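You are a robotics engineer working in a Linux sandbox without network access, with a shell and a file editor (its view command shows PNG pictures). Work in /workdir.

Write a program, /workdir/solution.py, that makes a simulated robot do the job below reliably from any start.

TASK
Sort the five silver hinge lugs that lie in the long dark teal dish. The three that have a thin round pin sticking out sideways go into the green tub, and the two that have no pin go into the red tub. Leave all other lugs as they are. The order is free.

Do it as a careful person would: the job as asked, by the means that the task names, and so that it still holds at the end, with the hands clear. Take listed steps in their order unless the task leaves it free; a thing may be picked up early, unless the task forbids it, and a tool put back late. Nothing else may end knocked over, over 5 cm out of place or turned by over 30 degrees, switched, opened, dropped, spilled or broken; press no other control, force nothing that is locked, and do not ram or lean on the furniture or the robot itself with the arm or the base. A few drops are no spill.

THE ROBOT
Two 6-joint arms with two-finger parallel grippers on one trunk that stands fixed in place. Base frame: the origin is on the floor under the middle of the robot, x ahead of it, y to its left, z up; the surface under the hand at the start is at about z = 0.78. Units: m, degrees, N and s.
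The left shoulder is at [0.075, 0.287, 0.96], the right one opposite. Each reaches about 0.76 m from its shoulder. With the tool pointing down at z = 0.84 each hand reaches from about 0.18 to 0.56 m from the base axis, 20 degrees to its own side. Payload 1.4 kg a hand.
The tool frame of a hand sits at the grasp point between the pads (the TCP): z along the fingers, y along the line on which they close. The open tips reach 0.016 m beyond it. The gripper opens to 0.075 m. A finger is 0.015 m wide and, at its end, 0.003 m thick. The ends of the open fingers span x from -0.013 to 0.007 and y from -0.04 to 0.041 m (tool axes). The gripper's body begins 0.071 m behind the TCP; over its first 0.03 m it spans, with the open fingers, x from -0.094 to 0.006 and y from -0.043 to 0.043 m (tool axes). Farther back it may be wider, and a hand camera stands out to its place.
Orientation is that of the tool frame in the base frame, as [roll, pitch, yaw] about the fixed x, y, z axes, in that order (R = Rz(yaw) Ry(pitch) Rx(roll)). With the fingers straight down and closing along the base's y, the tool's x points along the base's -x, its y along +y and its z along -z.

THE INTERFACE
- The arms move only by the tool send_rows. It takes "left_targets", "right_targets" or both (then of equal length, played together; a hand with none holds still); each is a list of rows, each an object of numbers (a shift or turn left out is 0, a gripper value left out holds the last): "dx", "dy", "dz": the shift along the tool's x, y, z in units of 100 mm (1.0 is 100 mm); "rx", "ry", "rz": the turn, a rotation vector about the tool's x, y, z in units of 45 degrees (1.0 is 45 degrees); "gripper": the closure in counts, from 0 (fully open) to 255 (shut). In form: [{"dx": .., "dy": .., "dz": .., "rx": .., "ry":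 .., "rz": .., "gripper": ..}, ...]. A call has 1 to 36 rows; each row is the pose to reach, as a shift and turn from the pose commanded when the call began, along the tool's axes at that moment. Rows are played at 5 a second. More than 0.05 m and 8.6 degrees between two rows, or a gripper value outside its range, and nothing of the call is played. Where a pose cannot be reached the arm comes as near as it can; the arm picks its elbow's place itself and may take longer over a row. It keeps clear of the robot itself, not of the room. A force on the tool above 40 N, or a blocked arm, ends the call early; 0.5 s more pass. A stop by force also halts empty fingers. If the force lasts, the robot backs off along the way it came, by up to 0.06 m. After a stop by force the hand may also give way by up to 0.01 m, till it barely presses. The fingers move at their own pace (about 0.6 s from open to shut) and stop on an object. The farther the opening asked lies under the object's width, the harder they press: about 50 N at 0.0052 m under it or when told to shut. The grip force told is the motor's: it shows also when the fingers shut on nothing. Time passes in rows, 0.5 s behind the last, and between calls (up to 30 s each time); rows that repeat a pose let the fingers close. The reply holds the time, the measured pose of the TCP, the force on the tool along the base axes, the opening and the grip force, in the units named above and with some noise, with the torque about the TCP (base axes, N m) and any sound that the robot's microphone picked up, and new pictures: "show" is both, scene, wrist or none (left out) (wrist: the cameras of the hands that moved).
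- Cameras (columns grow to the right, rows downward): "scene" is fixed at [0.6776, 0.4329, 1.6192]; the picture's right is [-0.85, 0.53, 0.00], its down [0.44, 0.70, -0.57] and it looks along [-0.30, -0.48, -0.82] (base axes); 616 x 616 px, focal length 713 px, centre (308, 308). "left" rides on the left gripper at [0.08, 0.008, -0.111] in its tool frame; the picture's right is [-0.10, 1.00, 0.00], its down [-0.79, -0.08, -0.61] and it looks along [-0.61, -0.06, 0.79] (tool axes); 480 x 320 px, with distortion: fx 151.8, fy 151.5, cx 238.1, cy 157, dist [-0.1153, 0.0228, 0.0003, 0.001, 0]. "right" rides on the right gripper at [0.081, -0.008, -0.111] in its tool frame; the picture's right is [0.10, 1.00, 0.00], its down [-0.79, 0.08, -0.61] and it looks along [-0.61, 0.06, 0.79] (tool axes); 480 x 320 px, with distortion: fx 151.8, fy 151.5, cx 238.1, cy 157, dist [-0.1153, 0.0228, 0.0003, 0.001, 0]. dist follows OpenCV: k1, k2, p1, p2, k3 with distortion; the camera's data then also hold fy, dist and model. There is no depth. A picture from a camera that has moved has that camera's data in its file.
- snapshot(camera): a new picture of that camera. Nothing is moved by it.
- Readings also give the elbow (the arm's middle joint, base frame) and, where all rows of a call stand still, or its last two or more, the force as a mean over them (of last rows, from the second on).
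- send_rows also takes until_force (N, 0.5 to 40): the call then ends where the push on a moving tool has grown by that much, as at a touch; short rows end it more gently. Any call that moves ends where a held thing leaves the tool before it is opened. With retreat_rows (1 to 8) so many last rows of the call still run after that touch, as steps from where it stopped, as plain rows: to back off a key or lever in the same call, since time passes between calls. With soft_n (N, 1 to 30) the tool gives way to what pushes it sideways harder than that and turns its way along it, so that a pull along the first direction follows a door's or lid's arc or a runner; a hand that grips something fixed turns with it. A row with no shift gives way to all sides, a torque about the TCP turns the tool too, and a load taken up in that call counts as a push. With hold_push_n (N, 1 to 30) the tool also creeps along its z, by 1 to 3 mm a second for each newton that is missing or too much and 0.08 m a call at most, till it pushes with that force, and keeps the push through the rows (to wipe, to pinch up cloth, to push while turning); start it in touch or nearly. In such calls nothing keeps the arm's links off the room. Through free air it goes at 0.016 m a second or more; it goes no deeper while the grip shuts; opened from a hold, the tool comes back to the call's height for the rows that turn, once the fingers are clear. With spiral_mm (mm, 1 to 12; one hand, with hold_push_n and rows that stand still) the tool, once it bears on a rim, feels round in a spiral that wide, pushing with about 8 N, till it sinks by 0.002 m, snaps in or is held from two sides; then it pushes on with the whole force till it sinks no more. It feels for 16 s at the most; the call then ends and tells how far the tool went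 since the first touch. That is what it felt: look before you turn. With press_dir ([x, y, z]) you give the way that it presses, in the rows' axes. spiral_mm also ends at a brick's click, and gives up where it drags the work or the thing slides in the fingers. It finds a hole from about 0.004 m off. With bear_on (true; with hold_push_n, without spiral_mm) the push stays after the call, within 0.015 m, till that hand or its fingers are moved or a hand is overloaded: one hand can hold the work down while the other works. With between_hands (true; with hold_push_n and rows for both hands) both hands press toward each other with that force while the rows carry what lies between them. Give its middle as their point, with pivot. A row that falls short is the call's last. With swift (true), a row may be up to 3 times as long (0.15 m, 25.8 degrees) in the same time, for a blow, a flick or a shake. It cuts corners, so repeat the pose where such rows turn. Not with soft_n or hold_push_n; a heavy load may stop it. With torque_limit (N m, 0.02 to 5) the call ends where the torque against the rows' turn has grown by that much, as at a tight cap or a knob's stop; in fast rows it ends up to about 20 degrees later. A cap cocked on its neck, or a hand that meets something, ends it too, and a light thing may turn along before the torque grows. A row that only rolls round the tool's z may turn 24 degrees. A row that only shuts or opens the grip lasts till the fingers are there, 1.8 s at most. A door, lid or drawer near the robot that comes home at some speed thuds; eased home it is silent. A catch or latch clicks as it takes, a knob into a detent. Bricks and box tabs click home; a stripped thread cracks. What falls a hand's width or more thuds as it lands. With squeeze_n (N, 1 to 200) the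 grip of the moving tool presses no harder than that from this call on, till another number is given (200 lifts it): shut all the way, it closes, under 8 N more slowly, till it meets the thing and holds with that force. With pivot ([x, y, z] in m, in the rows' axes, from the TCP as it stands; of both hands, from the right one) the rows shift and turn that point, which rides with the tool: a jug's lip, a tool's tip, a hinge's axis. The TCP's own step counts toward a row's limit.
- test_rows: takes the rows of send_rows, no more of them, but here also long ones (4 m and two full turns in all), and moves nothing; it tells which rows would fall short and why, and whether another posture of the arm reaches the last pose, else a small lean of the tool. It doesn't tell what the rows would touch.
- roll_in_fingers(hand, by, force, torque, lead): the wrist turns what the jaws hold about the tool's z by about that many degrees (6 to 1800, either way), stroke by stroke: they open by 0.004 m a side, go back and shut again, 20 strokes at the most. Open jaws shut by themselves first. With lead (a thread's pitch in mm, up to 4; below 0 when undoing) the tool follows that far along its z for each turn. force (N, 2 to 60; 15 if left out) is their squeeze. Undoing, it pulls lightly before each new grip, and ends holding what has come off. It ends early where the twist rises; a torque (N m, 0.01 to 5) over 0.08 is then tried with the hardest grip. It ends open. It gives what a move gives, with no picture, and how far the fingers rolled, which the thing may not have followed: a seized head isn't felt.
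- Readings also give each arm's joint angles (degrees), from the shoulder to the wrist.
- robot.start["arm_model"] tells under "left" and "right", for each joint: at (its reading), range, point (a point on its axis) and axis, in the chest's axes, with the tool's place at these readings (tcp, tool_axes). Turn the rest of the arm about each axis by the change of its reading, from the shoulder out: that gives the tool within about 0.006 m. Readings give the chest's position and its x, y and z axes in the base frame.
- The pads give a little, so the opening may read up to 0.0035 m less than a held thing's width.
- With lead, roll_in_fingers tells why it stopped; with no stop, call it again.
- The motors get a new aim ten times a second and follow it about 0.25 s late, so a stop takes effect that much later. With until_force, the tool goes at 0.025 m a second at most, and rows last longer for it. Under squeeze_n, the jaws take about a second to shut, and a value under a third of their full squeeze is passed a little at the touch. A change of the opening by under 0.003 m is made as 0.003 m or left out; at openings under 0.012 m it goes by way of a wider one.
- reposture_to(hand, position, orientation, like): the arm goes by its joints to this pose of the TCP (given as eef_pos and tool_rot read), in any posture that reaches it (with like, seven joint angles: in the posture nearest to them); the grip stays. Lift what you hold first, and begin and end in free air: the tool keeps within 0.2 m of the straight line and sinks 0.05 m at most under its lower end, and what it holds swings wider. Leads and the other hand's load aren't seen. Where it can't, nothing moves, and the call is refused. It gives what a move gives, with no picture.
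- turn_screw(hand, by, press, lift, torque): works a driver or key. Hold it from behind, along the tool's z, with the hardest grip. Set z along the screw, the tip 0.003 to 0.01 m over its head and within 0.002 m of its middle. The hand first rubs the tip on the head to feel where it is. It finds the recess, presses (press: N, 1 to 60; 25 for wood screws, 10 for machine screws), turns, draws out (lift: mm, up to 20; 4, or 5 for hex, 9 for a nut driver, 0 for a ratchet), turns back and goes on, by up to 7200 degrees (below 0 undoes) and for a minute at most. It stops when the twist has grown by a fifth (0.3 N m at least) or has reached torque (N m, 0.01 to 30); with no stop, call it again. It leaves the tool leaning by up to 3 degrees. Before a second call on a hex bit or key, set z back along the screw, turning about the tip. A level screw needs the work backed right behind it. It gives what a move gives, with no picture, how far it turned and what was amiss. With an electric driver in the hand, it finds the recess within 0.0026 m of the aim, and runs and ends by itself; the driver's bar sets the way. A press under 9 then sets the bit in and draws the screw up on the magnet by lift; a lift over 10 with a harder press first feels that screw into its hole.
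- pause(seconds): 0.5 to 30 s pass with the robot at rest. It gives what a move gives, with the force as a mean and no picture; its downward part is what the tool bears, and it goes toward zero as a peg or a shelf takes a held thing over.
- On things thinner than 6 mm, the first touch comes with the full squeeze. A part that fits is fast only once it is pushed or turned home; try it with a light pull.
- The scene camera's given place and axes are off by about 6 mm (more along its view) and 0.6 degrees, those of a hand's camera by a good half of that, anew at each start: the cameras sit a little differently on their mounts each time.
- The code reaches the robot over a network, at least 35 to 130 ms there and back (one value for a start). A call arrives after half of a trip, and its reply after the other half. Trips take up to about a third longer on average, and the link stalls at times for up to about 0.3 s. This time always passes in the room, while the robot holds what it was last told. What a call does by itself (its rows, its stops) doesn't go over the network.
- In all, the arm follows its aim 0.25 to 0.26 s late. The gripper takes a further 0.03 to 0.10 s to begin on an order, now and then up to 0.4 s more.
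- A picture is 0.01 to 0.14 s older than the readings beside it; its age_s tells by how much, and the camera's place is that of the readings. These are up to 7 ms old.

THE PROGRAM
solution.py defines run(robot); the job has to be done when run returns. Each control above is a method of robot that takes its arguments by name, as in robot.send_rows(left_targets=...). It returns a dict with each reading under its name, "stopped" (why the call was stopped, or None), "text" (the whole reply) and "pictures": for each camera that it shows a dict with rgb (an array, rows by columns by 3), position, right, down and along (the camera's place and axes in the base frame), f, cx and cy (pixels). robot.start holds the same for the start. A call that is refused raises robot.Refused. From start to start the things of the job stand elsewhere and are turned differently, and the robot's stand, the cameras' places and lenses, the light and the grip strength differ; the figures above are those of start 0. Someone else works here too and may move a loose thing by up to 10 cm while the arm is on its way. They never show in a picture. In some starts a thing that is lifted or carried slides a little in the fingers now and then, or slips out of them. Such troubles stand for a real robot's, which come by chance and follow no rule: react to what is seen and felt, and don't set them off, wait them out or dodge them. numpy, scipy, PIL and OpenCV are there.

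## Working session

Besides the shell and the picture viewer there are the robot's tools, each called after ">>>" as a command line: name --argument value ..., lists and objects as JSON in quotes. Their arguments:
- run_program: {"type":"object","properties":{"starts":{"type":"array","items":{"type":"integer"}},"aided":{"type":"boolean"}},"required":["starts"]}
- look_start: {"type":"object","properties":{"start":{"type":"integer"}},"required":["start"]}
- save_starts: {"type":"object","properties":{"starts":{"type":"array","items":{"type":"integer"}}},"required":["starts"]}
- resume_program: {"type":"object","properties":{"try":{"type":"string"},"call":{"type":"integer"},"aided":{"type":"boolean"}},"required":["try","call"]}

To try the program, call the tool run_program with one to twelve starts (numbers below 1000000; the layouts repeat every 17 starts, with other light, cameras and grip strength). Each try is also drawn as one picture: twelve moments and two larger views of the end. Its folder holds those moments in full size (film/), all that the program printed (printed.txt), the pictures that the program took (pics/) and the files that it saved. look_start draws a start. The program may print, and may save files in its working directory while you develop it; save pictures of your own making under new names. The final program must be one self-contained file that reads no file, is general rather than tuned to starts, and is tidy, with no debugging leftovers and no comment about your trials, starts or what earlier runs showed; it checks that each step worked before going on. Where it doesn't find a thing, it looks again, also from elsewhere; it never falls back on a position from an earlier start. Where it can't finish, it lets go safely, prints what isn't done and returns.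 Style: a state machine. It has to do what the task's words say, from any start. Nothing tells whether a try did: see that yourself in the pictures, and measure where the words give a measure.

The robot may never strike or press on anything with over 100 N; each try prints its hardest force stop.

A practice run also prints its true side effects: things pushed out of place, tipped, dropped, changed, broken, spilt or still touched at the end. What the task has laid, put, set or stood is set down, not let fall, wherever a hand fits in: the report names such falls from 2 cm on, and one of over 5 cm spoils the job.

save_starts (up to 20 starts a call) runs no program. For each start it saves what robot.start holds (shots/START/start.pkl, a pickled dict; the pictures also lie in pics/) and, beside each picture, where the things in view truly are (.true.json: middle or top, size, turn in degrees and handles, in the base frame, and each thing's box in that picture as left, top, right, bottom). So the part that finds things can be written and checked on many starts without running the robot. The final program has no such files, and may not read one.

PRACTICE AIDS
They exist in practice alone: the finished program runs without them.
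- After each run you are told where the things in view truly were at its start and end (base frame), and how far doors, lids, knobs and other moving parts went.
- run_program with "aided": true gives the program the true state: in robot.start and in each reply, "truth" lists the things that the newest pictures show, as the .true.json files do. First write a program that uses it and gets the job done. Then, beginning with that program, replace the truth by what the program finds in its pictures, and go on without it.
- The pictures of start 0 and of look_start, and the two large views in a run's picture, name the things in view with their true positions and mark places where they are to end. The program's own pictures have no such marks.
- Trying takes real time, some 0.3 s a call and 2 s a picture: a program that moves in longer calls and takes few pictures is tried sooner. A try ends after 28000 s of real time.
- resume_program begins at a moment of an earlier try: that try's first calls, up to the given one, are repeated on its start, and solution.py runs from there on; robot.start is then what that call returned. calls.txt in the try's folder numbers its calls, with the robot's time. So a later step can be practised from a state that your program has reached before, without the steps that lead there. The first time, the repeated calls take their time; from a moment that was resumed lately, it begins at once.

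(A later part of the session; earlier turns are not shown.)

```bash
cd /workdir && grep -v '^ *$' runs/006_start1/printed.txt | sed 's/ *$//' | awk 'NR>55 && NR<125' | cut -c1-260
```

```text
   miss [ 0.1  0.2 -0.5]
   align left green tub 0.91 [ 0.1 -0.6 -0. ] [-0.3 -0.2  0.1]
   miss [ 0.3 -0.3 -0.4]
[set_down 106-116 t=151.7 cpu=0.1]
calibrated True [ 0.0795 -0.0058 -0.1134]
   align right teal dish 0.99 [31.5 -3.6 -5.6] [-2.5 -4.3 -1.5]
   align right teal dish 0.96 [ 3.9 -1.3  0.5] [ 0.2 -0.4  0. ]
   seen in teal dish n [-39.   0.   4.] 179 up[ 0. -0.  1.] g187 m0.95 ; n [47.  1.  4.] -180 up[ 0.1 -0.1  1. ] g89 m0.93
[survey 116-122 t=None cpu=7.1]
[choose 122-122 t=None cpu=2.6] n [-39.   0.   4.] 179 up[ 0. -0.  1.] g187 m0.95 | right [ 0.3886 -0.0418  0.8058] [-17.   0.  -0.] open 0.0212 r13.5 -> red tub [ 0.5661 -0.147   0.8064] [-17.   0.  -0.]
   align right teal dish 0.9 [-0.4 19.7  6.1] [ 3.9 -1.9 -0.5]
[approach 122-125 t=None cpu=0.2]
   align right teal dish 0.9 [1.5 1.6 0.4] [-0.8  0.   0.1]
   miss [ 0.4 -0.6  1.1]
   align right teal dish 0.83 [ 0.7  1.2 -0.5] [-0.3  0.2  0. ]
   miss [-0.9  0.1  0.7]
[grasp 125-139 t=186.4 cpu=0.1] width 0.0089
   align right red tub 0.66 [-33.5 -25.2   5. ] [12.2 -0.4 84.2]
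MOVED
[carry 139-141 t=None cpu=0.2] width 0.0089
   !! 142 right hand out of reach, approached as far as the arm can: row 4 (row 4: the arm can't take that pose from this posture; short by 0.006 m and 1.0 degrees)
SET_DOWN: the right hand fell short of its aim
   !! 143 stopped in row 1 (right hand): the force on the tool passed its limit at 40 N (the readings are from after the stop); the commanded pose is now the measured one
RECOVER: stopped in row 1 (right hand): the force on the tool passed its limit at 40 N (the readings are from after the stop); the commanded pose is now the measured one
   !! 145 right hand out of reach, approached as far as the arm can: row 3 (row 3: the arm can't take that pose from this posture; short by 0.014 m and 0.0 degrees)
   !! 145 stopped in row 3 (right hand): the force on the tool passed its limit at 40 N (the readings are from after the stop); the commanded pose is now the measured one
RECOVER: stopped in row 3 (right hand): the force on the tool passed its limit at 40 N (the readings are from after the stop); the commanded pose is now the measured one
   !! 147 right hand out of reach, approached as far as the arm can: row 3 (row 3: the arm can't take that pose from this posture; short by 0.013 m and 0.0 degrees)
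   !! 147 stopped in row 3 (right hand): the force on the tool passed its limit at 40 N (the readings are from after the stop); the commanded pose is now the measured one
RECOVER: stopped in row 3 (right hand): the force on the tool passed its limit at 40 N (the readings are from after the stop); the commanded pose is now the measured one
   !! 148 right hand out of reach, approached as far as the arm can: row 2 (row 2: the arm can't take that pose from this posture; short by 0.01 m and 0.0 degrees)
   !! 148 stopped in row 3 (right hand): the force on the tool passed its limit at 40 N (the readings are from after the stop); the commanded pose is now the measured one
FINISH: stopped in row 3 (right hand): the force on the tool passed its limit at 40 N (the readings are from after the stop); the commanded pose is now the measured one
   !! 149 right hand out of reach, approached as far as the arm can: row 3 (row 3: the arm can't take that pose from this posture; short by 0.013 m and 0.0 degrees)
   !! 149 stopped in row 3 (right hand): the force on the tool passed its limit at 40 N (the readings are from after the stop); the commanded pose is now the measured one
FINISH: stopped in row 3 (right hand): the force on the tool passed its limit at 40 N (the readings are from after the stop); the commanded pose is now the measured one
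   !! 150 right hand out of reach, approached as far as the arm can: row 3 (row 3: the arm can't take that pose from this posture; short by 0.008 m and 0.0 degrees)
   !! 150 stopped in row 3 (right hand): the force on the tool passed its limit at 40 N (the readings are from after the stop); the commanded pose is now the measured one
FINISH: stopped in row 3 (right hand): the force on the tool passed its limit at 40 N (the readings are from after the stop); the commanded pose is now the measured one
   !! 151 right hand out of reach, approached as far as the arm can: row 2 (row 2: the arm can't take that pose from this posture; short by 0.008 m and 0.0 degrees)
   !! 151 stopped in row 2 (right hand): the force on the tool passed its limit at 40 N (the readings are from after the stop); the commanded pose is now the measured one
FINISH: stopped in row 2 (right hand): the force on the tool passed its limit at 40 N (the readings are from after the stop); the commanded pose is now the measured one
   !! 152 right hand out of reach, approached as far as the arm can: row 3 (row 3: the arm can't take that pose from this posture; short by 0.014 m and 0.0 degrees)
   !! 152 stopped in row 3 (right hand): the force on the tool passed its limit at 40 N (the readings are from after the stop); the commanded pose is now the measured one
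FINISH: stopped in row 3 (right hand): the force on the tool passed its limit at 40 N (the readings are from after the stop); the commanded pose is now the measured one
   !! 153 right hand out of reach, approached as far as the arm can: row 2 (row 2: the arm can't take that pose from this posture; short by 0.008 m and 0.0 degrees)
   !! 153 stopped in row 3 (right hand): the force on the tool passed its limit at 40 N (the readings are from after the stop); the commanded pose is now the measured one
FINISH: stopped in row 3 (right hand): the force on the tool passed its limit at 40 N (the readings are from after the stop); the commanded pose is now the measured one
   !! 154 right hand out of reach, approached as far as the arm can: row 4 (row 4: joint 4 at its end (1 is at the shoulder); short by 0.014 m and 0.0 degrees)
   !! 154 stopped in row 4 (right hand): the force on the tool passed its limit at 55 N (the readings are from after the stop); the commanded pose is now the measured one
FINISH: stopped in row 4 (right hand): the force on the tool passed its limit at 55 N (the readings are from after the stop); the commanded pose is now the measured one
   !! 155 right hand out of reach, approached as far as the arm can: row 3 (row 3: the arm can't take that pose from this posture; short by 0.008 m and 0.0 degrees)
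   !! 155 stopped in row 3 (right hand): the force on the tool passed its limit at 40 N (the readings are from after the stop); the commanded pose is now the measured one
FINISH: stopped in row 3 (right hand): the force on the tool passed its limit at 40 N (the readings are from after the stop); the commanded pose is now the measured one
   !! 156 right hand out of reach, approached as far as the arm can: row 3 (row 3: the arm can't take that pose from this posture; short by 0.015 m and 0.0 degrees)
   !! 156 stopped in row 3 (right hand): the force on the tool passed its limit at 40 N (the readings are from after the stop); the commanded pose is now the measured one
FINISH: stopped in row 3 (right hand): the force on the tool passed its limit at 40 N (the readings are from after the stop); the commanded pose is now the measured one
   !! 157 right hand out of reach, approached as far as the arm can: row 2 (row 2: the arm can't take that pose from this posture; short by 0.007 m and 0.0 degrees)
   !! 157 stopped in row 3 (right hand): the force on the tool passed its limit at 47 N (the readings are from after the stop); the commanded pose is now the measured one
FINISH: stopped in row 3 (right hand): the force on the tool passed its limit at 47 N (the readings are from after the stop); the commanded pose is now the measured one
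   !! 158 right hand out of reach, approached as far as the arm can: row 3 (row 3: the arm can't take that pose from this posture; short by 0.007 m and 0.0 degrees)
   !! 158 stopped in row 4 (right hand): the force on the tool passed its limit at 40 N (the readings are from after the stop); the commanded pose is now the measured one
FINISH: stopped in row 4 (right hand): the force on the tool passed its limit at 40 N (the readings are from after the stop); the commanded pose is now the measured one
   !! 159 right hand out of reach, approached as far as the arm can: row 2 (row 2: the arm can't take that pose from this posture; short by 0.008 m and 0.0 degrees)
   !! 159 stopped in row 3 (right hand): the force on the tool passed its limit at 40 N (the readings are from after the stop); the commanded pose is now the measured one
FINISH: stopped in row 3 (right hand): the force on the tool passed its limit at 40 N (the readings are from after the stop); the commanded pose is now the measured one
   !! 160 right hand out of reach, approached as far as the arm can: row 2 (row 2: the arm can't take that pose from this posture; short by 0.008 m and 0.0 degrees)
   !! 160 stopped in row 3 (right hand): the force on the tool passed its limit at 40 N (the readings are from after the stop); the commanded pose is now the measured one
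FINISH: stopped in row 3 (right hand): the force on the tool passed its limit at 40 N (the readings are from after the stop); the commanded pose is now the measured one
```

```bash
cd /workdir && grep -v '^ *$' runs/006_start4/printed.txt | sed 's/ *$//' | cut -c1-300; echo; grep -v '^ *$' runs/006_start5/printed.txt | sed 's/ *$//' | cut -c1-300
```

```text
[find_vessels 0-3 t=None cpu=0.8]
calibrated True [ 0.0827  0.0084 -0.1159]
   align left teal dish 0.96 [ -6.5 -11.1   0. ] [2.8 3.  0.2]
   align left teal dish 0.94 [ -2.8  -7.4 -15.2] [-6.7 -0.4 -0. ]
   seen in teal dish n [9. 0. 7.] -172 up[-0.1 -0.1  1. ] g165 m0.85 ; n [-48.   2.  18.] -20 up[-0.4  0.6 -0.7] g140 m0.82 ; n [48. -0. 19.] -175 up[-0.5  0.2 -0.8] g152 m0.84 ; n [88.  0. 21.] -175 up[-0.6  0.2 -0.8] g138 m0.84 ; P [-74.  -3.   5.] 180 up[-0.   0.1  1. ] g84 m0.83 ; n [44. -1. 19.
[survey 3-8 t=None cpu=11.7]
[choose 8-8 t=None cpu=2.5] P [93.  0.  4.] -180 up[0. 0. 1.] g200 m1.00 | left [0.3749 0.127  0.8064] [-24.   7.   0.] open 0.0210 r11.9 -> green tub [0.5401 0.1929 0.806 ] [-24.   0.  -3.]
   align left teal dish 0.76 [-24.5 -10.    3.5] [-0.7  1.5  2.1]
MOVED
APPROACH: the teal dish has been moved
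[recover 11-15 t=None cpu=0.0]
   align left green tub 0.84 [ 8.6 -8.  23.8] [-3.2  1.2 -0.4]
   align left green tub 0.75 [ -7.6  12.6 -20.5] [ 0.5  0.9 -0.8]
   seen in green tub
   align left teal dish 1.0 [21.9 19.7  0. ] [-0.3 -2.5 -2.4]
MOVED
   align left teal dish 0.94 [ 2.6 -2.4 -2.6] [-1.   0.1  0.1]
   seen in teal dish n [56. -0.  4.] -179 up[ 0.1 -0.   1. ] g124 m0.96 ; P [13. -0.  4.] 179 up[ 0.1 -0.   1. ] g256 m0.96 ; n [-30.  -0.   4.] -180 up[-0. -0.  1.] g190 m0.96 ; P [-73.  -1.   4.] 180 up[-0.  0.  1.] g152 m0.93 ; P [100.  -1.   4.] 179 up[ 0. -0.  1.] g44 m0.97
[survey 15-23 t=None cpu=8.9]
[choose 23-23 t=None cpu=2.2] P [100.  -1.   4.] 179 up[ 0. -0.  1.] g44 m0.97 | left [0.3706 0.1263 0.8064] [-24.   7.  -1.] open 0.0150 r5.1 -> green tub [0.5422 0.1929 0.806 ] [-24.   0.  -4.]
   align left teal dish 0.82 [-23.6 -14.9   1.1] [-1.1  0.3  2. ]
MOVED
APPROACH: the teal dish has been moved
[recover 26-30 t=None cpu=0.0]
   align left green tub 0.88 [  5.1 -15.8  25.7] [-3.5  1.3 -1.5]
   align left green tub 0.89 [ -6.5  11.1 -26. ] [ 0.4  0.7 -1.2]
   seen in green tub
   align left teal dish 0.95 [31.  16.5  5.6] [-0.4 -3.3 -1.2]
MOVED
   align left teal dish 0.94 [-0.2 -3.5 -3.5] [-3.6 -0.3 -0.3]
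   seen in teal dish n [56. -1.  4.] 178 up[ 0.1 -0.   1. ] g123 m0.97 ; P [12. -1.  4.] 179 up[0.1 0.  1. ] g231 m0.94 ; n [-30.  -1.   4.] -180 up[-0. -0.  1.] g179 m0.96 ; P [-73.  -1.   4.] 180 up[-0.  0.  1.] g131 m0.91 ; n [100.  -0.   4.] 179 up[-0.  0.  1.] g39 m0.97
[survey 30-38 t=None cpu=6.2]
[choose 38-38 t=None cpu=2.5] P [93.  0.  4.] -180 up[0. 0. 1.] g200 m1.00 | left [0.3657 0.1237 0.8064] [-24.   7.   1.] open 0.0210 r11.9 -> green tub [0.5401 0.1929 0.806 ] [-24.   0.  -2.]
   align left teal dish 0.75 [-26.4 -15.6  -0.3] [-0.7  1.8  2. ]
MOVED
APPROACH: the teal dish has been moved
[recover 41-45 t=None cpu=0.0]
   align left green tub 0.83 [  2.8 -13.4  24.1] [-4.1  1.8 -0.4]
   align left green tub 0.88 [ -8.   13.  -27.4] [ 0.6  1.2 -1.3]
   seen in green tub
   align left teal dish 0.77 [ 13.6   8.2 -14.8] [10.2 -0.8 -3.7]
SURVEY: the rim of the teal dish does not show
[finish 53-54 t=103.5 cpu=0.0]
END setbacks 4 [(True, 'teal dish'), (True, 'teal dish'), (True, 'teal dish'), (False, 'teal dish'), (False, 'teal dish')]

[find_vessels 0-3 t=None cpu=0.8]
calibrated True [ 0.0796  0.0057 -0.1089]
   align left teal dish 0.97 [ 13.  -12.7  -5. ] [-1.5 -0.9 -4. ]
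   align left teal dish 0.99 [-0.8  0.6  2.2] [ 0.3 -0.1  0.5]
   seen in teal dish P [14.  1.  4.] -180 up[ 0.  -0.1  1. ] g178 m0.93 ; n [-29.   2.   5.] -178 up[-0.  -0.1  1. ] g152 m0.94 ; P [-73.   1.   4.] 180 up[-0. -0.  1.] g109 m0.90
[survey 3-8 t=None cpu=9.8]
[choose 8-8 t=None cpu=2.5] P [93.  0.  4.] -180 up[0. 0. 1.] g200 m1.00 | left [0.4348 0.1263 0.8064] [-24.   7.   1.] open 0.0210 r12.0 -> green tub [0.5968 0.2373 0.806 ] [-24.   0.  -3.]
   align left teal dish 0.88 [ 6.5 -5.5  1.5] [ 1.8 -0.4 -0. ]
[approach 8-11 t=None cpu=0.1]
   align left teal dish 0.84 [-1.2  0.4 -0.9] [-0.4  0.1 -0.3]
   miss [-0.4  0.3 -0.7]
   align left teal dish 0.94 [-0.4  0.1  0. ] [-0.4  0.1 -0.3]
   miss [-0.2 -0.1 -0.8]
[grasp 11-22 t=37.0 cpu=0.1] width 0.0088
   align left green tub 0.95 [-6.3  1.3 -0.7] [0.6 0.1 1.3]
[carry 22-24 t=None cpu=0.1] width 0.0088
   align left green tub 0.93 [ 0.9 -0.1  1.8] [-0.1 -0.3  0.4]
   miss [-0.7 -0.7  0.5]
   align left green tub 0.97 [-1.1 -2.8 -0.6] [-0.2  0.1 -0.4]
   miss [-1.2 -3.6 -0.1]
[set_down 24-34 t=49.7 cpu=0.1]
   align left teal dish 0.98 [-0.2  0.6 -3.2] [-0.1  0.1 -0.5]
   align left teal dish 1.0 [-1.5  1.1  0.3] [ 0.1  0.5 -0.2]
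   seen in teal dish P [14.  0.  4.] 179 up[ 0. -0.  1.] g193 m0.95 ; n [-29.   1.   4.] -177 up[-0.  -0.1  1. ] g163 m0.95 ; P [-73.   0.   4.] 180 up[-0. -0.  1.] g109 m0.91
[survey 34-38 t=None cpu=4.3]
[choose 38-38 t=None cpu=2.6] P [14.  0.  4.] 179 up[ 0. -0.  1.] g193 m0.95 | left [0.4345 0.0478 0.8063] [-17.   7.  -1.] open 0.0213 r12.4 -> green tub [0.5659 0.2188 0.8062] [-17.   0.  37.]
   align left teal dish 0.99 [ 5.7 -3.2  6. ] [ 1.6 -0.5 -0.3]
[approach 38-41 t=None cpu=0.1]
   align left teal dish 0.85 [1.  0.5 0. ] [-0.6 -0.1  0.2]
   miss [-0.5 -0.5 -6.1]
   align left teal dish 0.83 [ 0.4  0.1 -1. ] [-0.1  0.1 -0.2]
   miss [-0.6 -0.1 -7.1]
[grasp 41-57 t=78.2 cpu=0.1] width 0.002
   align left green tub 1.0 [ 7.6  1.  -1.3] [ 0.5 -1.   0.9]
[carry 57-59 t=None cpu=0.1] width 0.0019
   align left green tub 0.98 [-0.1 -0.2  1. ] [ 0.5 -0.1  0.2]
   miss [-0.8 -0.9 -6.4]
   align left green tub 0.93 [ 0.  -1.6 -1.1] [ 0.2  0.1 -0.2]
   miss [-0.5 -2.3 -7.5]
[set_down 59-72 t=93.2 cpu=0.1]
   align left teal dish 0.6 [ 4.2  9.4 -3.3] [-0.1 -0.2 -0.1]
   align left teal dish 1.0 [-1.4 -0.4 -0.8] [ 1.   0.9 -0.4]
   seen in teal dish P [-73.   1.   4.] 179 up[-0. -0.  1.] g112 m0.91 ; n [-29.   0.   4.] -180 up[-0. -0.  1.] g60 m0.93
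[survey 72-76 t=None cpu=2.2]
[choose 76-76 t=None cpu=3.0] P [-73.   1.   4.] 179 up[-0. -0.  1.] g112 m0.91 | left [ 0.4371 -0.0375  0.8058] [-17.   0.  -0.] open 0.0211 r13.6 -> green tub [0.6285 0.2329 0.8098] [-29.  11. -50.]
   align left teal dish 0.86 [ 17.7 -10.4   2.5] [-1.2  0.6 -0.9]
MOVED
APPROACH: the teal dish has been moved
[recover 79-82 t=None cpu=0.0]
   align left green tub 1.0 [0.1 5.1 2.9] [0.2 0.2 0.5]
   align left green tub 0.99 [-1.2 -1.4 -1.1] [0.7 0.2 0.3]
   seen in green tub P [3. 8. 3.] -103 up[ 0.  -0.1  1. ] g201 m0.95 ; P [-29.  -1.   4.] -69 up[-0. -0.  1.] g74 m0.97
   align left teal dish 1.0 [-23.3  11.1  -1.7] [0.  0.2 0.5]
MOVED
   align left teal dish 0.99 [ 0.6  2.1 -0.5] [ 0.2  1.  -0.3]
   seen in teal dish n [-29.   1.   5.] -178 up[-0.  -0.1  1. ] g158 m0.95 ; P [-72.   1.   4.] -180 up[-0. -0.  1.] g88 m0.91
[survey 82-90 t=None cpu=5.5]
[choose 90-90 t=None cpu=2.9] P [-72.   1.   4.] -180 up[-0. -0.  1.] g88 m0.91 | left [ 0.4367 -0.0396  0.8058] [-17.   0.   0.] open 0.0212 r13.5 -> green tub [0.6286 0.2328 0.8096] [-29.  11. -50.]
   align left teal dish 0.86 [ 20.5 -15.5   1.7] [-2.   0.6 -1. ]
MOVED
APPROACH: the teal dish has been moved
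[recover 93-97 t=None cpu=0.0]
   align left green tub 1.0 [2.5 2.3 3.6] [ 0.4 -0.2  0.4]
   align left green tub 0.97 [-2.1 -1.1 -0.4] [0.7 0.1 0.2]
   seen in green tub P [3. 8. 4.] -104 up[ 0.  -0.1  1. ] g218 m0.95 ; P [-28.  -1.   4.] -71 up[-0. -0.  1.] g87 m0.97
   align left teal dish 1.0 [-23.2  14.9  -2.4] [0.  0.3 0.8]
MOVED
   align left teal dish 1.0 [-0.9  2.3  1.1] [ 0.1  0.8 -0.4]
   seen in teal dish n [-29.   1.   5.] -178 up[-0.  -0.1  1. ] g153 m0.94 ; P [-72.   0.   5.] 180 up[-0. -0.  1.] g96 m0.89
[survey 97-105 t=None cpu=5.4]
[choose 105-105 t=None cpu=3.0] P [-72.   0.   5.] 180 up[-0. -0.  1.] g96 m0.89 | left [ 0.4364 -0.0399  0.8058] [-17.   0.  -0.] open 0.0212 r13.5 -> green tub [0.6286 0.2328 0.8096] [-29.  11. -50.]
   align left teal dish 0.86 [ 24.3 -15.   -1.1] [-2.2  1.  -0.7]
MOVED
APPROACH: the teal dish has been moved
[recover 108-112 t=None cpu=0.0]
   align left green tub 1.0 [1.8 3.4 1.6] [0.3 0.1 0.4]
   align left green tub 1.0 [-1.2 -1.2 -0.3] [ 0.3  0.5 -0.2]
   seen in green tub P [3. 8. 4.] -104 up[ 0.  -0.1  1. ] g199 m0.95 ; P [-30.  -1.   5.] -67 up[-0. -0.  1.] g68 m0.96
   align left teal dish 0.99 [-23.9  11.6  -1. ] [0.  0.1 1. ]
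MOVED
   align left teal dish 0.99 [-0.5  2.1 -0.6] [ 0.1  0.6 -0.2]
   seen in teal dish n [-29.   1.   5.] -178 up[-0.  -0.1  1. ] g164 m0.95 ; P [-72.   0.   5.] 180 up[-0. -0.  1.] g82 m0.91
[survey 112-120 t=None cpu=5.5]
[choose 120-120 t=None cpu=3.0] P [-72.   0.   5.] 180 up[-0. -0.  1.] g82 m0.91 | left [ 0.4368 -0.0392  0.8058] [-17.   0.   0.] open 0.0212 r13.5 -> green tub [0.6287 0.2328 0.8093] [-29.  11. -50.]
   align left teal dish 0.86 [ 17.4 -13.    3.3] [-1.6  0.2 -0.6]
MOVED
APPROACH: the teal dish has been moved
[finish 123-126 t=180.1 cpu=0.0]
END setbacks 4 [(True, 'green tub'), (True, 'green tub'), (True, 'teal dish'), (False, 'teal dish'), (False, 'teal dish')]
```

```bash
cd /workdir && ls -la runs/006_start1 | head; cat > dev/lg.py <<'EOF'
import pickle, sys, cv2, numpy as np, glob
np.set_printoptions(suppress=True, precision=4, linewidth=200)
def load(run):
    return pickle.load(open(f'/workdir/runs/{run}/log.pkl','rb'))
def pic(entry, cam=None):
    ps = entry[2]['pictures']
    cam = cam or list(ps)[0]
    p = dict(ps[cam]); p['rgb'] = cv2.imdecode(p['rgb'], 1); return p
def montage(run, calls, out='/workdir/dev/z.png', cols=2, scale=1.6):
    L = load(run); ims = []
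    for c in calls:
        im = pic(L[c])['rgb'][..., ::-1]
        im = cv2.resize(im, (int(480*scale), int(320*scale)), interpolation=cv2.INTER_CUBIC)
        cv2.putText(im, f'{c} {L[c][3]}', (5, 20), 0, .7, (0,255,255), 2); ims.append(im)
    while len(ims) % cols: ims.append(ims[0]*0)
    cv2.imwrite(out, np.vstack([np.hstack(ims[i:i+cols]) for i in range(0, len(ims), cols)]))
def table(run, a, b):
    L = load(run)
    for i in range(a, min(b, len(L))):
        n, kw, r, st = L[i]
        side = kw.get('camera') or ('left' if 'left_targets' in kw else 'right')
        if side == 'scene': print(i, st, n, 'scene'); continue
        rows = kw.get(side + '_targets')
        print(i, st, n[:4], side[0], len(rows) if rows else '', np.array([rows[-1][k] for k in ('dx','dy','dz')])*100 if rows else '', r.get(side+'_eef_pos'), r.get(side+'_tool_rot'), 'F', r.get(side+'_wrist_force'), 'w', r.get(side+'_width'), r.get(side+'_finger_force'), r.get(side+'_joint angles'))
if __name__ == '__main__':
    if sys.argv[1] == 'm': montage(sys.argv[2], [int(a) for a in sys.argv[3:]])
    else: table(sys.argv[2], int(sys.argv[3]), int(sys.argv[4]))
EOF
python3 dev/lg.py t 006_start1 136 148; python3 dev/lg.py m 006_start1 125 141; python3 dev/lg.py t 006_start5 38 72
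```

```text
total 48216
drwxr-xr-x  4 agent agent     4096 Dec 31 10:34 .
drwxr-xr-x 11 agent agent     4096 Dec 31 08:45 ..
-rw-r--r--  1 agent agent   146031 Jan  1  1970 calls.txt
drwxr-xr-x  2 agent agent     4096 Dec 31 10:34 film
-rw-r--r--  1 agent agent  1133472 Jan  1  1970 film.png
-rw-r--r--  1 agent agent 42922827 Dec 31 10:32 log.pkl
drwxr-xr-x  2 agent agent     4096 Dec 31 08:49 pics
-rw-r--r--  1 agent agent  3028309 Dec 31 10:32 printed.txt
-rw-r--r--  1 agent agent    54896 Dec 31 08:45 solution.py
136 grasp snap r   None None F None w None None None
137 grasp send r 1 [0. 0. 0.] [0.3876, -0.0256, 0.8089] [175.7, 18.5, 176.2] F [0.7, 1.0, 1.6] w 0.0089 51.5 [39.8, 34.9, 0.0, 98.7, 29.9, 99.4, 41.5]
138 grasp send r 6 [-23.8869   5.1717 -75.8703] [0.3825, -0.0296, 0.875] [177.1, 17.0, 176.7] F [-0.2, 0.0, -2.5] w 0.0089 52.1 [39.7, 29.5, 0.0, 90.6, 45.3, 99.3, 41.4]
139 grasp send r 1 [ -3.9963   0.8652 -12.6933] [0.383, -0.029, 0.8879] [177.1, 16.9, 176.7] F [-2.7, -1.5, -4.3] w 0.0089 52.0 [39.7, 28.9, 0.0, 88.5, 48.1, 99.3, 41.4]
140 carry send r 9 [-173.2347  -96.5009   57.01  ] [0.565, -0.1283, 0.8941] [176.2, 19.7, 176.2] F [-13.1, -4.4, -3.5] w 0.0089 51.7 [18.3, 56.7, 0.0, 40.3, 63.3, 93.7, 20.8]
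141 carry snap r   None None F None w None None None
142 set_down send r 7 [17.4433  1.023  59.1955] [0.574, -0.1252, 0.8776] [177.7, 17.7, 177.1] F [-3.6, -0.6, 1.1] w 0.0089 52.4 [18.5, 69.0, 0.0, 19.8, 73.8, 94.2, 20.3]
143 recover send r 1 [ 0. -0.  0.] [0.5503, -0.1344, 0.8155] [-178.9, 9.7, 178.0] F [-0.8, -0.2, -3.9] w 0.0168 0.2 [18.4, 71.5, 0.0, 28.7, 71.2, 94.4, 20.1]
144 recover send r 1 [0. 0. 0.] [0.5599, -0.131, 0.8215] [-179.7, 11.9, 177.9] F [10.9, 3.0, -1.1] w 0.0248 0.0 [18.4, 71.8, 0.0, 26.6, 70.5, 94.4, 20.1]
145 recover send r 5 [-11.9473  -1.3418 -69.8816] [0.5536, -0.1334, 0.8218] [-179.2, 10.4, 178.0] F [4.4, 1.8, -3.4] w 0.0248 0.0 [18.4, 71.9, 0.0, 26.3, 72.3, 94.4, 20.1]
146 recover send r 1 [-0.  0.  0.] [0.5543, -0.133, 0.8293] [-179.4, 11.1, 178.0] F [8.5, 3.1, -0.3] w 0.0327 0.0 [18.4, 70.5, 0.0, 27.4, 71.9, 94.4, 20.1]
147 recover send r 5 [-11.3686  -0.8649 -61.9365] [0.5586, -0.1325, 0.831] [-179.8, 12.0, 177.8] F [-1.0, -0.2, -1.0] w 0.0327 0.0 [18.3, 70.9, 0.0, 26.3, 71.7, 94.4, 20.1]
38 survey snap l   None None F None w None None None
39 approach send l 5 [ 82.1786 -34.6993 -10.4877] [0.4346, 0.0571, 0.8745] [171.5, 15.7, 173.2] F [5.9, -4.7, 1.2] w 0.0209 0.0 [35.8, 41.4, 0.0, 71.6, 57.3, 105.0, 28.9]
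40 approach send l 2 [ 4.1854 -2.3043 10.0885] [0.4331, 0.0563, 0.8672] [171.6, 15.9, 173.6] F [2.4, -0.4, 0.9] w 0.0209 0.1 [36.0, 41.4, 0.0, 73.3, 55.6, 105.2, 29.5]
41 approach snap l   None None F None w None None None
42 grasp send l 1 [-4.5814  5.6     2.2016] [0.435, 0.0588, 0.8667] [171.6, 16.0, 173.5] F [3.6, -2.5, 1.0] w 0.0209 0.1 [35.7, 41.3, 0.0, 73.5, 55.3, 105.1, 29.1]
43 grasp send l 1 [-3.0243  2.9941  1.3491] [0.4376, 0.0632, 0.8666] [171.4, 15.9, 173.7] F [-0.8, -0.3, -0.3] w 0.0209 0.2 [35.1, 41.4, 0.0, 73.4, 55.3, 105.1, 28.7]
44 grasp send l 4 [ 9.3406 -7.1321 36.7079] [0.4416, 0.0608, 0.8351] [171.5, 15.3, 172.9] F [-2.2, 0.1, 1.0] w 0.0209 0.0 [34.9, 44.7, 0.0, 75.0, 50.7, 104.7, 27.7]
45 grasp send l 1 [ 2.7368  0.4336 -0.678 ] [0.4412, 0.0609, 0.8338] [171.5, 15.3, 172.9] F [2.3, -2.3, 1.5] w 0.0209 0.1 [34.9, 44.6, 0.0, 75.4, 50.3, 104.7, 27.7]
46 grasp send l 1 [ 2.3416  0.3679 -0.5806] [0.4372, 0.0632, 0.8297] [171.1, 14.7, 172.7] F [3.3, -3.1, 0.4] w 0.0209 0.0 [35.0, 44.6, 0.0, 76.5, 50.0, 104.7, 27.7]
47 grasp send l 1 [-1.9758 -1.7156  0.2761] [0.4377, 0.0629, 0.8305] [171.1, 14.7, 172.7] F [-3.8, 2.6, -1.0] w 0.0209 0.0 [35.0, 44.7, 0.0, 76.2, 50.2, 104.7, 27.7]
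48 grasp snap l   None None F None w None None None
49 grasp send l 3 [ 3.3945 -2.6807 13.6447] [0.4414, 0.0584, 0.8234] [171.7, 16.0, 173.5] F [0.8, 0.7, 2.1] w 0.0209 0.1 [35.2, 45.3, 0.0, 76.8, 47.8, 104.9, 28.5]
50 grasp send l 1 [ 4.0691  3.8139 -0.5409] [0.4364, 0.063, 0.8155] [171.3, 15.3, 173.4] F [4.6, -4.6, 0.4] w 0.0209 0.1 [35.1, 45.0, 0.0, 79.1, 46.5, 104.9, 28.5]
51 grasp send l 2 [ 0.3624 -1.6841  7.2962] [0.4364, 0.0627, 0.8149] [171.3, 15.4, 173.4] F [-1.4, 0.9, 2.2] w 0.0209 0.1 [35.2, 45.1, 0.0, 79.1, 46.4, 105.0, 28.5]
52 grasp send l 2 [ 0.1986 -1.3324  6.7558] [0.438, 0.0625, 0.8146] [171.2, 15.3, 173.4] F [-4.6, 3.6, 4.4] w 0.0209 0.1 [35.1, 45.6, 0.0, 78.4, 46.7, 105.0, 28.4]
53 grasp send l 2 [ 1.6331 -1.2437  6.064 ] [0.4384, 0.0628, 0.8143] [171.1, 15.0, 173.3] F [-6.2, 3.3, 6.0] w 0.0208 0.1 [35.0, 45.9, 0.0, 77.9, 47.2, 105.0, 28.4]
54 grasp snap l   None None F None w None None None
55 grasp send l 1 [ 0.  0. -0.] [0.4406, 0.0598, 0.8137] [171.4, 15.2, 173.3] F [-5.9, 4.2, 6.5] w 0.0018 54.2 [35.1, 46.4, 0.0, 77.1, 47.2, 104.8, 28.4]
56 grasp send l 5 [-17.8013  11.6531 -68.8469] [0.4363, 0.0641, 0.8595] [170.2, 13.2, 173.0] F [-4.3, 2.3, -2.0] w 0.002 54.2 [35.0, 44.4, 0.0, 69.9, 58.6, 104.8, 28.2]
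57 grasp send l 2 [ -6.5505   4.2881 -25.3342] [0.4353, 0.0642, 0.8868] [170.2, 13.1, 172.9] F [-5.4, 4.5, -2.6] w 0.002 54.0 [35.0, 43.3, 0.0, 65.5, 64.2, 104.8, 28.2]
58 carry send l 9 [-93.4316 174.3605  64.9121] [0.559, 0.2323, 0.8885] [178.5, 16.3, -147.9] F [-12.6, 1.8, -2.1] w 0.0019 54.6 [8.4, 55.4, 0.0, 43.1, 70.0, 101.7, 39.6]
59 carry snap l   None None F None w None None None
60 set_down send l 1 [-5.844  -2.6952  1.5771] [0.5651, 0.2319, 0.8888] [178.4, 16.2, -147.8] F [-11.8, 2.1, -2.9] w 0.0019 54.7 [8.4, 58.6, 0.0, 37.1, 72.9, 101.7, 39.6]
61 set_down send l 7 [17.2088 -0.8461 63.2851] [0.5686, 0.2323, 0.8274] [178.6, 16.9, -147.1] F [1.6, -0.4, 2.2] w 0.0019 53.5 [8.4, 58.4, 0.0, 51.4, 58.2, 102.2, 40.2]
62 set_down snap l   None None F None w None None None
63 set_down send l 1 [ 2.5373  2.1486 -0.6784] [0.5613, 0.2336, 0.8174] [177.7, 15.9, -147.3] F [7.2, -1.5, 0.4] w 0.0019 54.2 [8.4, 58.3, 0.0, 53.9, 57.2, 102.2, 40.3]
64 set_down send l 1 [-2.8616 -3.2269  0.7367] [0.5678, 0.2325, 0.8236] [178.3, 16.6, -147.1] F [-6.9, 0.6, 0.0] w 0.0019 54.6 [8.4, 58.8, 0.0, 51.4, 58.2, 102.2, 40.3]
65 set_down send l 3 [ 5.4797  1.015  10.3326] [0.5651, 0.2325, 0.8121] [177.9, 17.1, -146.4] F [10.3, -1.5, 2.2] w 0.0019 54.1 [8.6, 58.5, 0.0, 54.7, 55.4, 103.0, 41.2]
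66 set_down send l 2 [ 2.4064 -0.4582  7.5377] [0.5655, 0.2326, 0.8116] [177.9, 17.2, -146.4] F [0.2, -0.8, 3.2] w 0.0019 53.9 [8.6, 58.6, 0.0, 54.7, 55.2, 103.0, 41.2]
67 set_down send l 2 [ 2.6459 -0.3253  6.9448] [0.5657, 0.2325, 0.8112] [177.6, 17.7, -146.6] F [7.1, -0.8, 7.8] w 0.0019 54.0 [8.8, 58.4, 0.0, 55.2, 54.8, 103.6, 41.2]
68 set_down send l 2 [ 2.6384 -0.1433  6.5375] [0.5658, 0.2332, 0.8107] [177.6, 17.7, -146.5] F [0.9, -0.1, 8.2] w 0.0019 54.1 [8.8, 58.5, 0.0, 55.1, 54.7, 103.6, 41.2]
69 set_down snap l   None None F None w None None None
70 set_down send l 1 [-0. -0.  0.] [0.5667, 0.2333, 0.8107] [177.7, 17.9, -146.6] F [2.0, -1.0, 7.8] w 0.0097 0.1 [8.7, 58.4, 0.0, 55.4, 54.3, 103.7, 41.1]
71 set_down send l 5 [-20.7054   3.7655 -68.0903] [0.5596, 0.2344, 0.8471] [175.9, 16.0, -147.1] F [-3.4, 0.7, -2.9] w 0.0098 0.0 [8.7, 58.4, 0.0, 46.8, 65.4, 103.7, 41.1]
```

View /workdir/dev/z.png

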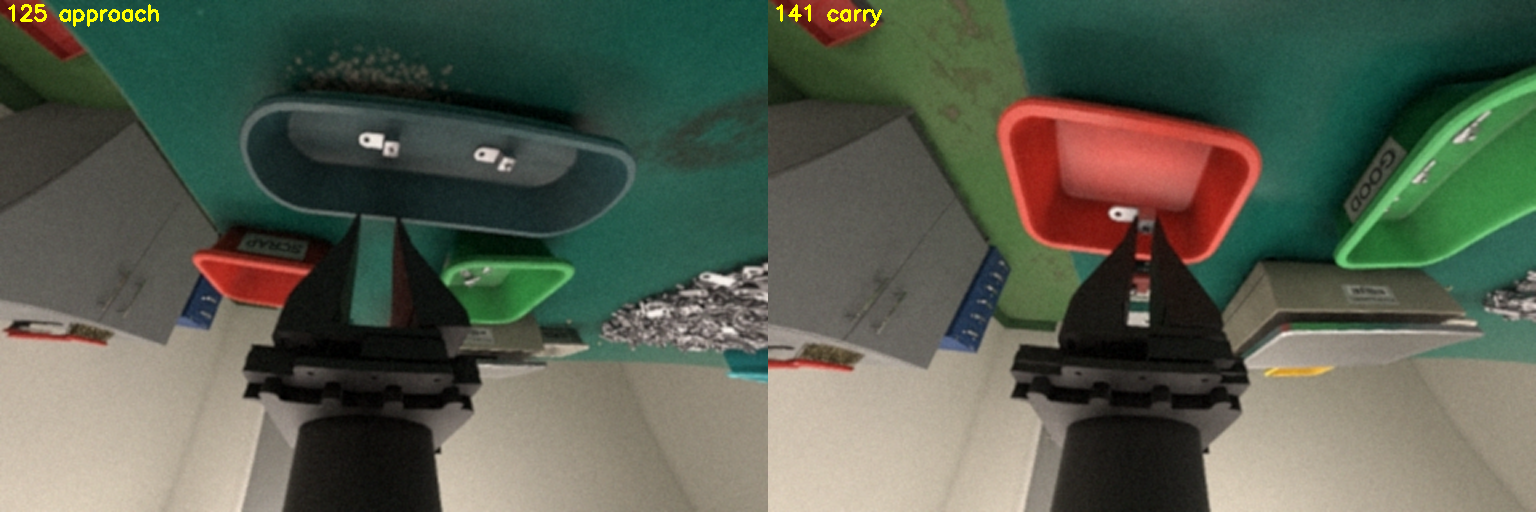

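View /workdir/runs/006_start1/film.png

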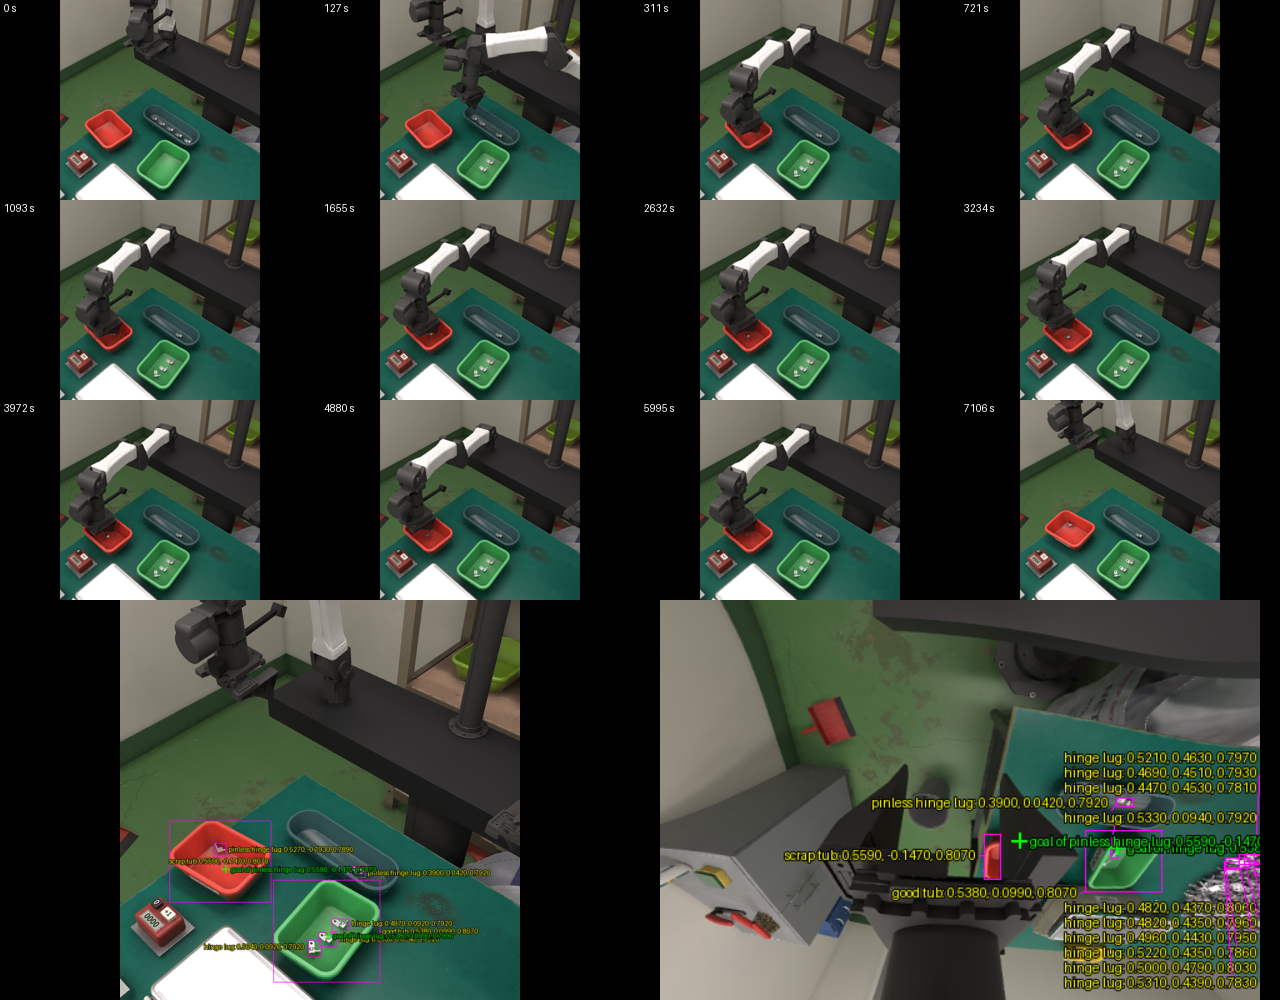

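```bash
cd /workdir && export OMP_NUM_THREADS=1 OPENBLAS_NUM_THREADS=1 && python3 - <<'EOF'
import sys; sys.path.insert(0,'dev')
from lg import *
L=load('006_start1'); pickle.dump(L[:200],open('runs/006_start1/log.pkl','wb'))
print(L[142][2]['text'][:700])
montage('006_start5',[48,54,59,69],out='dev/z.png')
montage('006_start4',[6,8,11,17,19,53],out='dev/z2.png')
EOF
head -c 20000 runs/006_start1/printed.txt > /tmp/p && cp /tmp/p runs/006_start1/printed.txt
```

```text
time: 190.5
left_eef_pos: [0.3112, 0.3185, 0.9834]
left_tool_rot: [178.7, 12.6, 179.7]
left_wrist_force: [1.2, 0.0, -0.3]
left_ft_torque: [-0.02, -0.03, -0.02]
left_width: 0.0749
left_finger_force: 0.1
left_joint angles: [-3.3, -6.5, 0.0, 109.1, 64.7, 90.5, -3.5]
left_elbow: [0.05, 0.299, 1.2218]
right_eef_pos: [0.574, -0.1252, 0.8776]
right_tool_rot: [177.7, 17.7, 177.1]
right_wrist_force: [-3.6, -0.6, 1.1]
right_ft_torque: [0.12, -0.15, -0.01]
right_width: 0.0089
right_finger_force: 52.4
right_joint angles: [18.5, 69.0, 0.0, 19.8, 73.8, 94.2, 20.3]
right_elbow: [0.3129, -0.216, 1.0551]
right hand out of reach, approached as far as the arm can: row 4 (row 4: the arm can't take that pose fro
```

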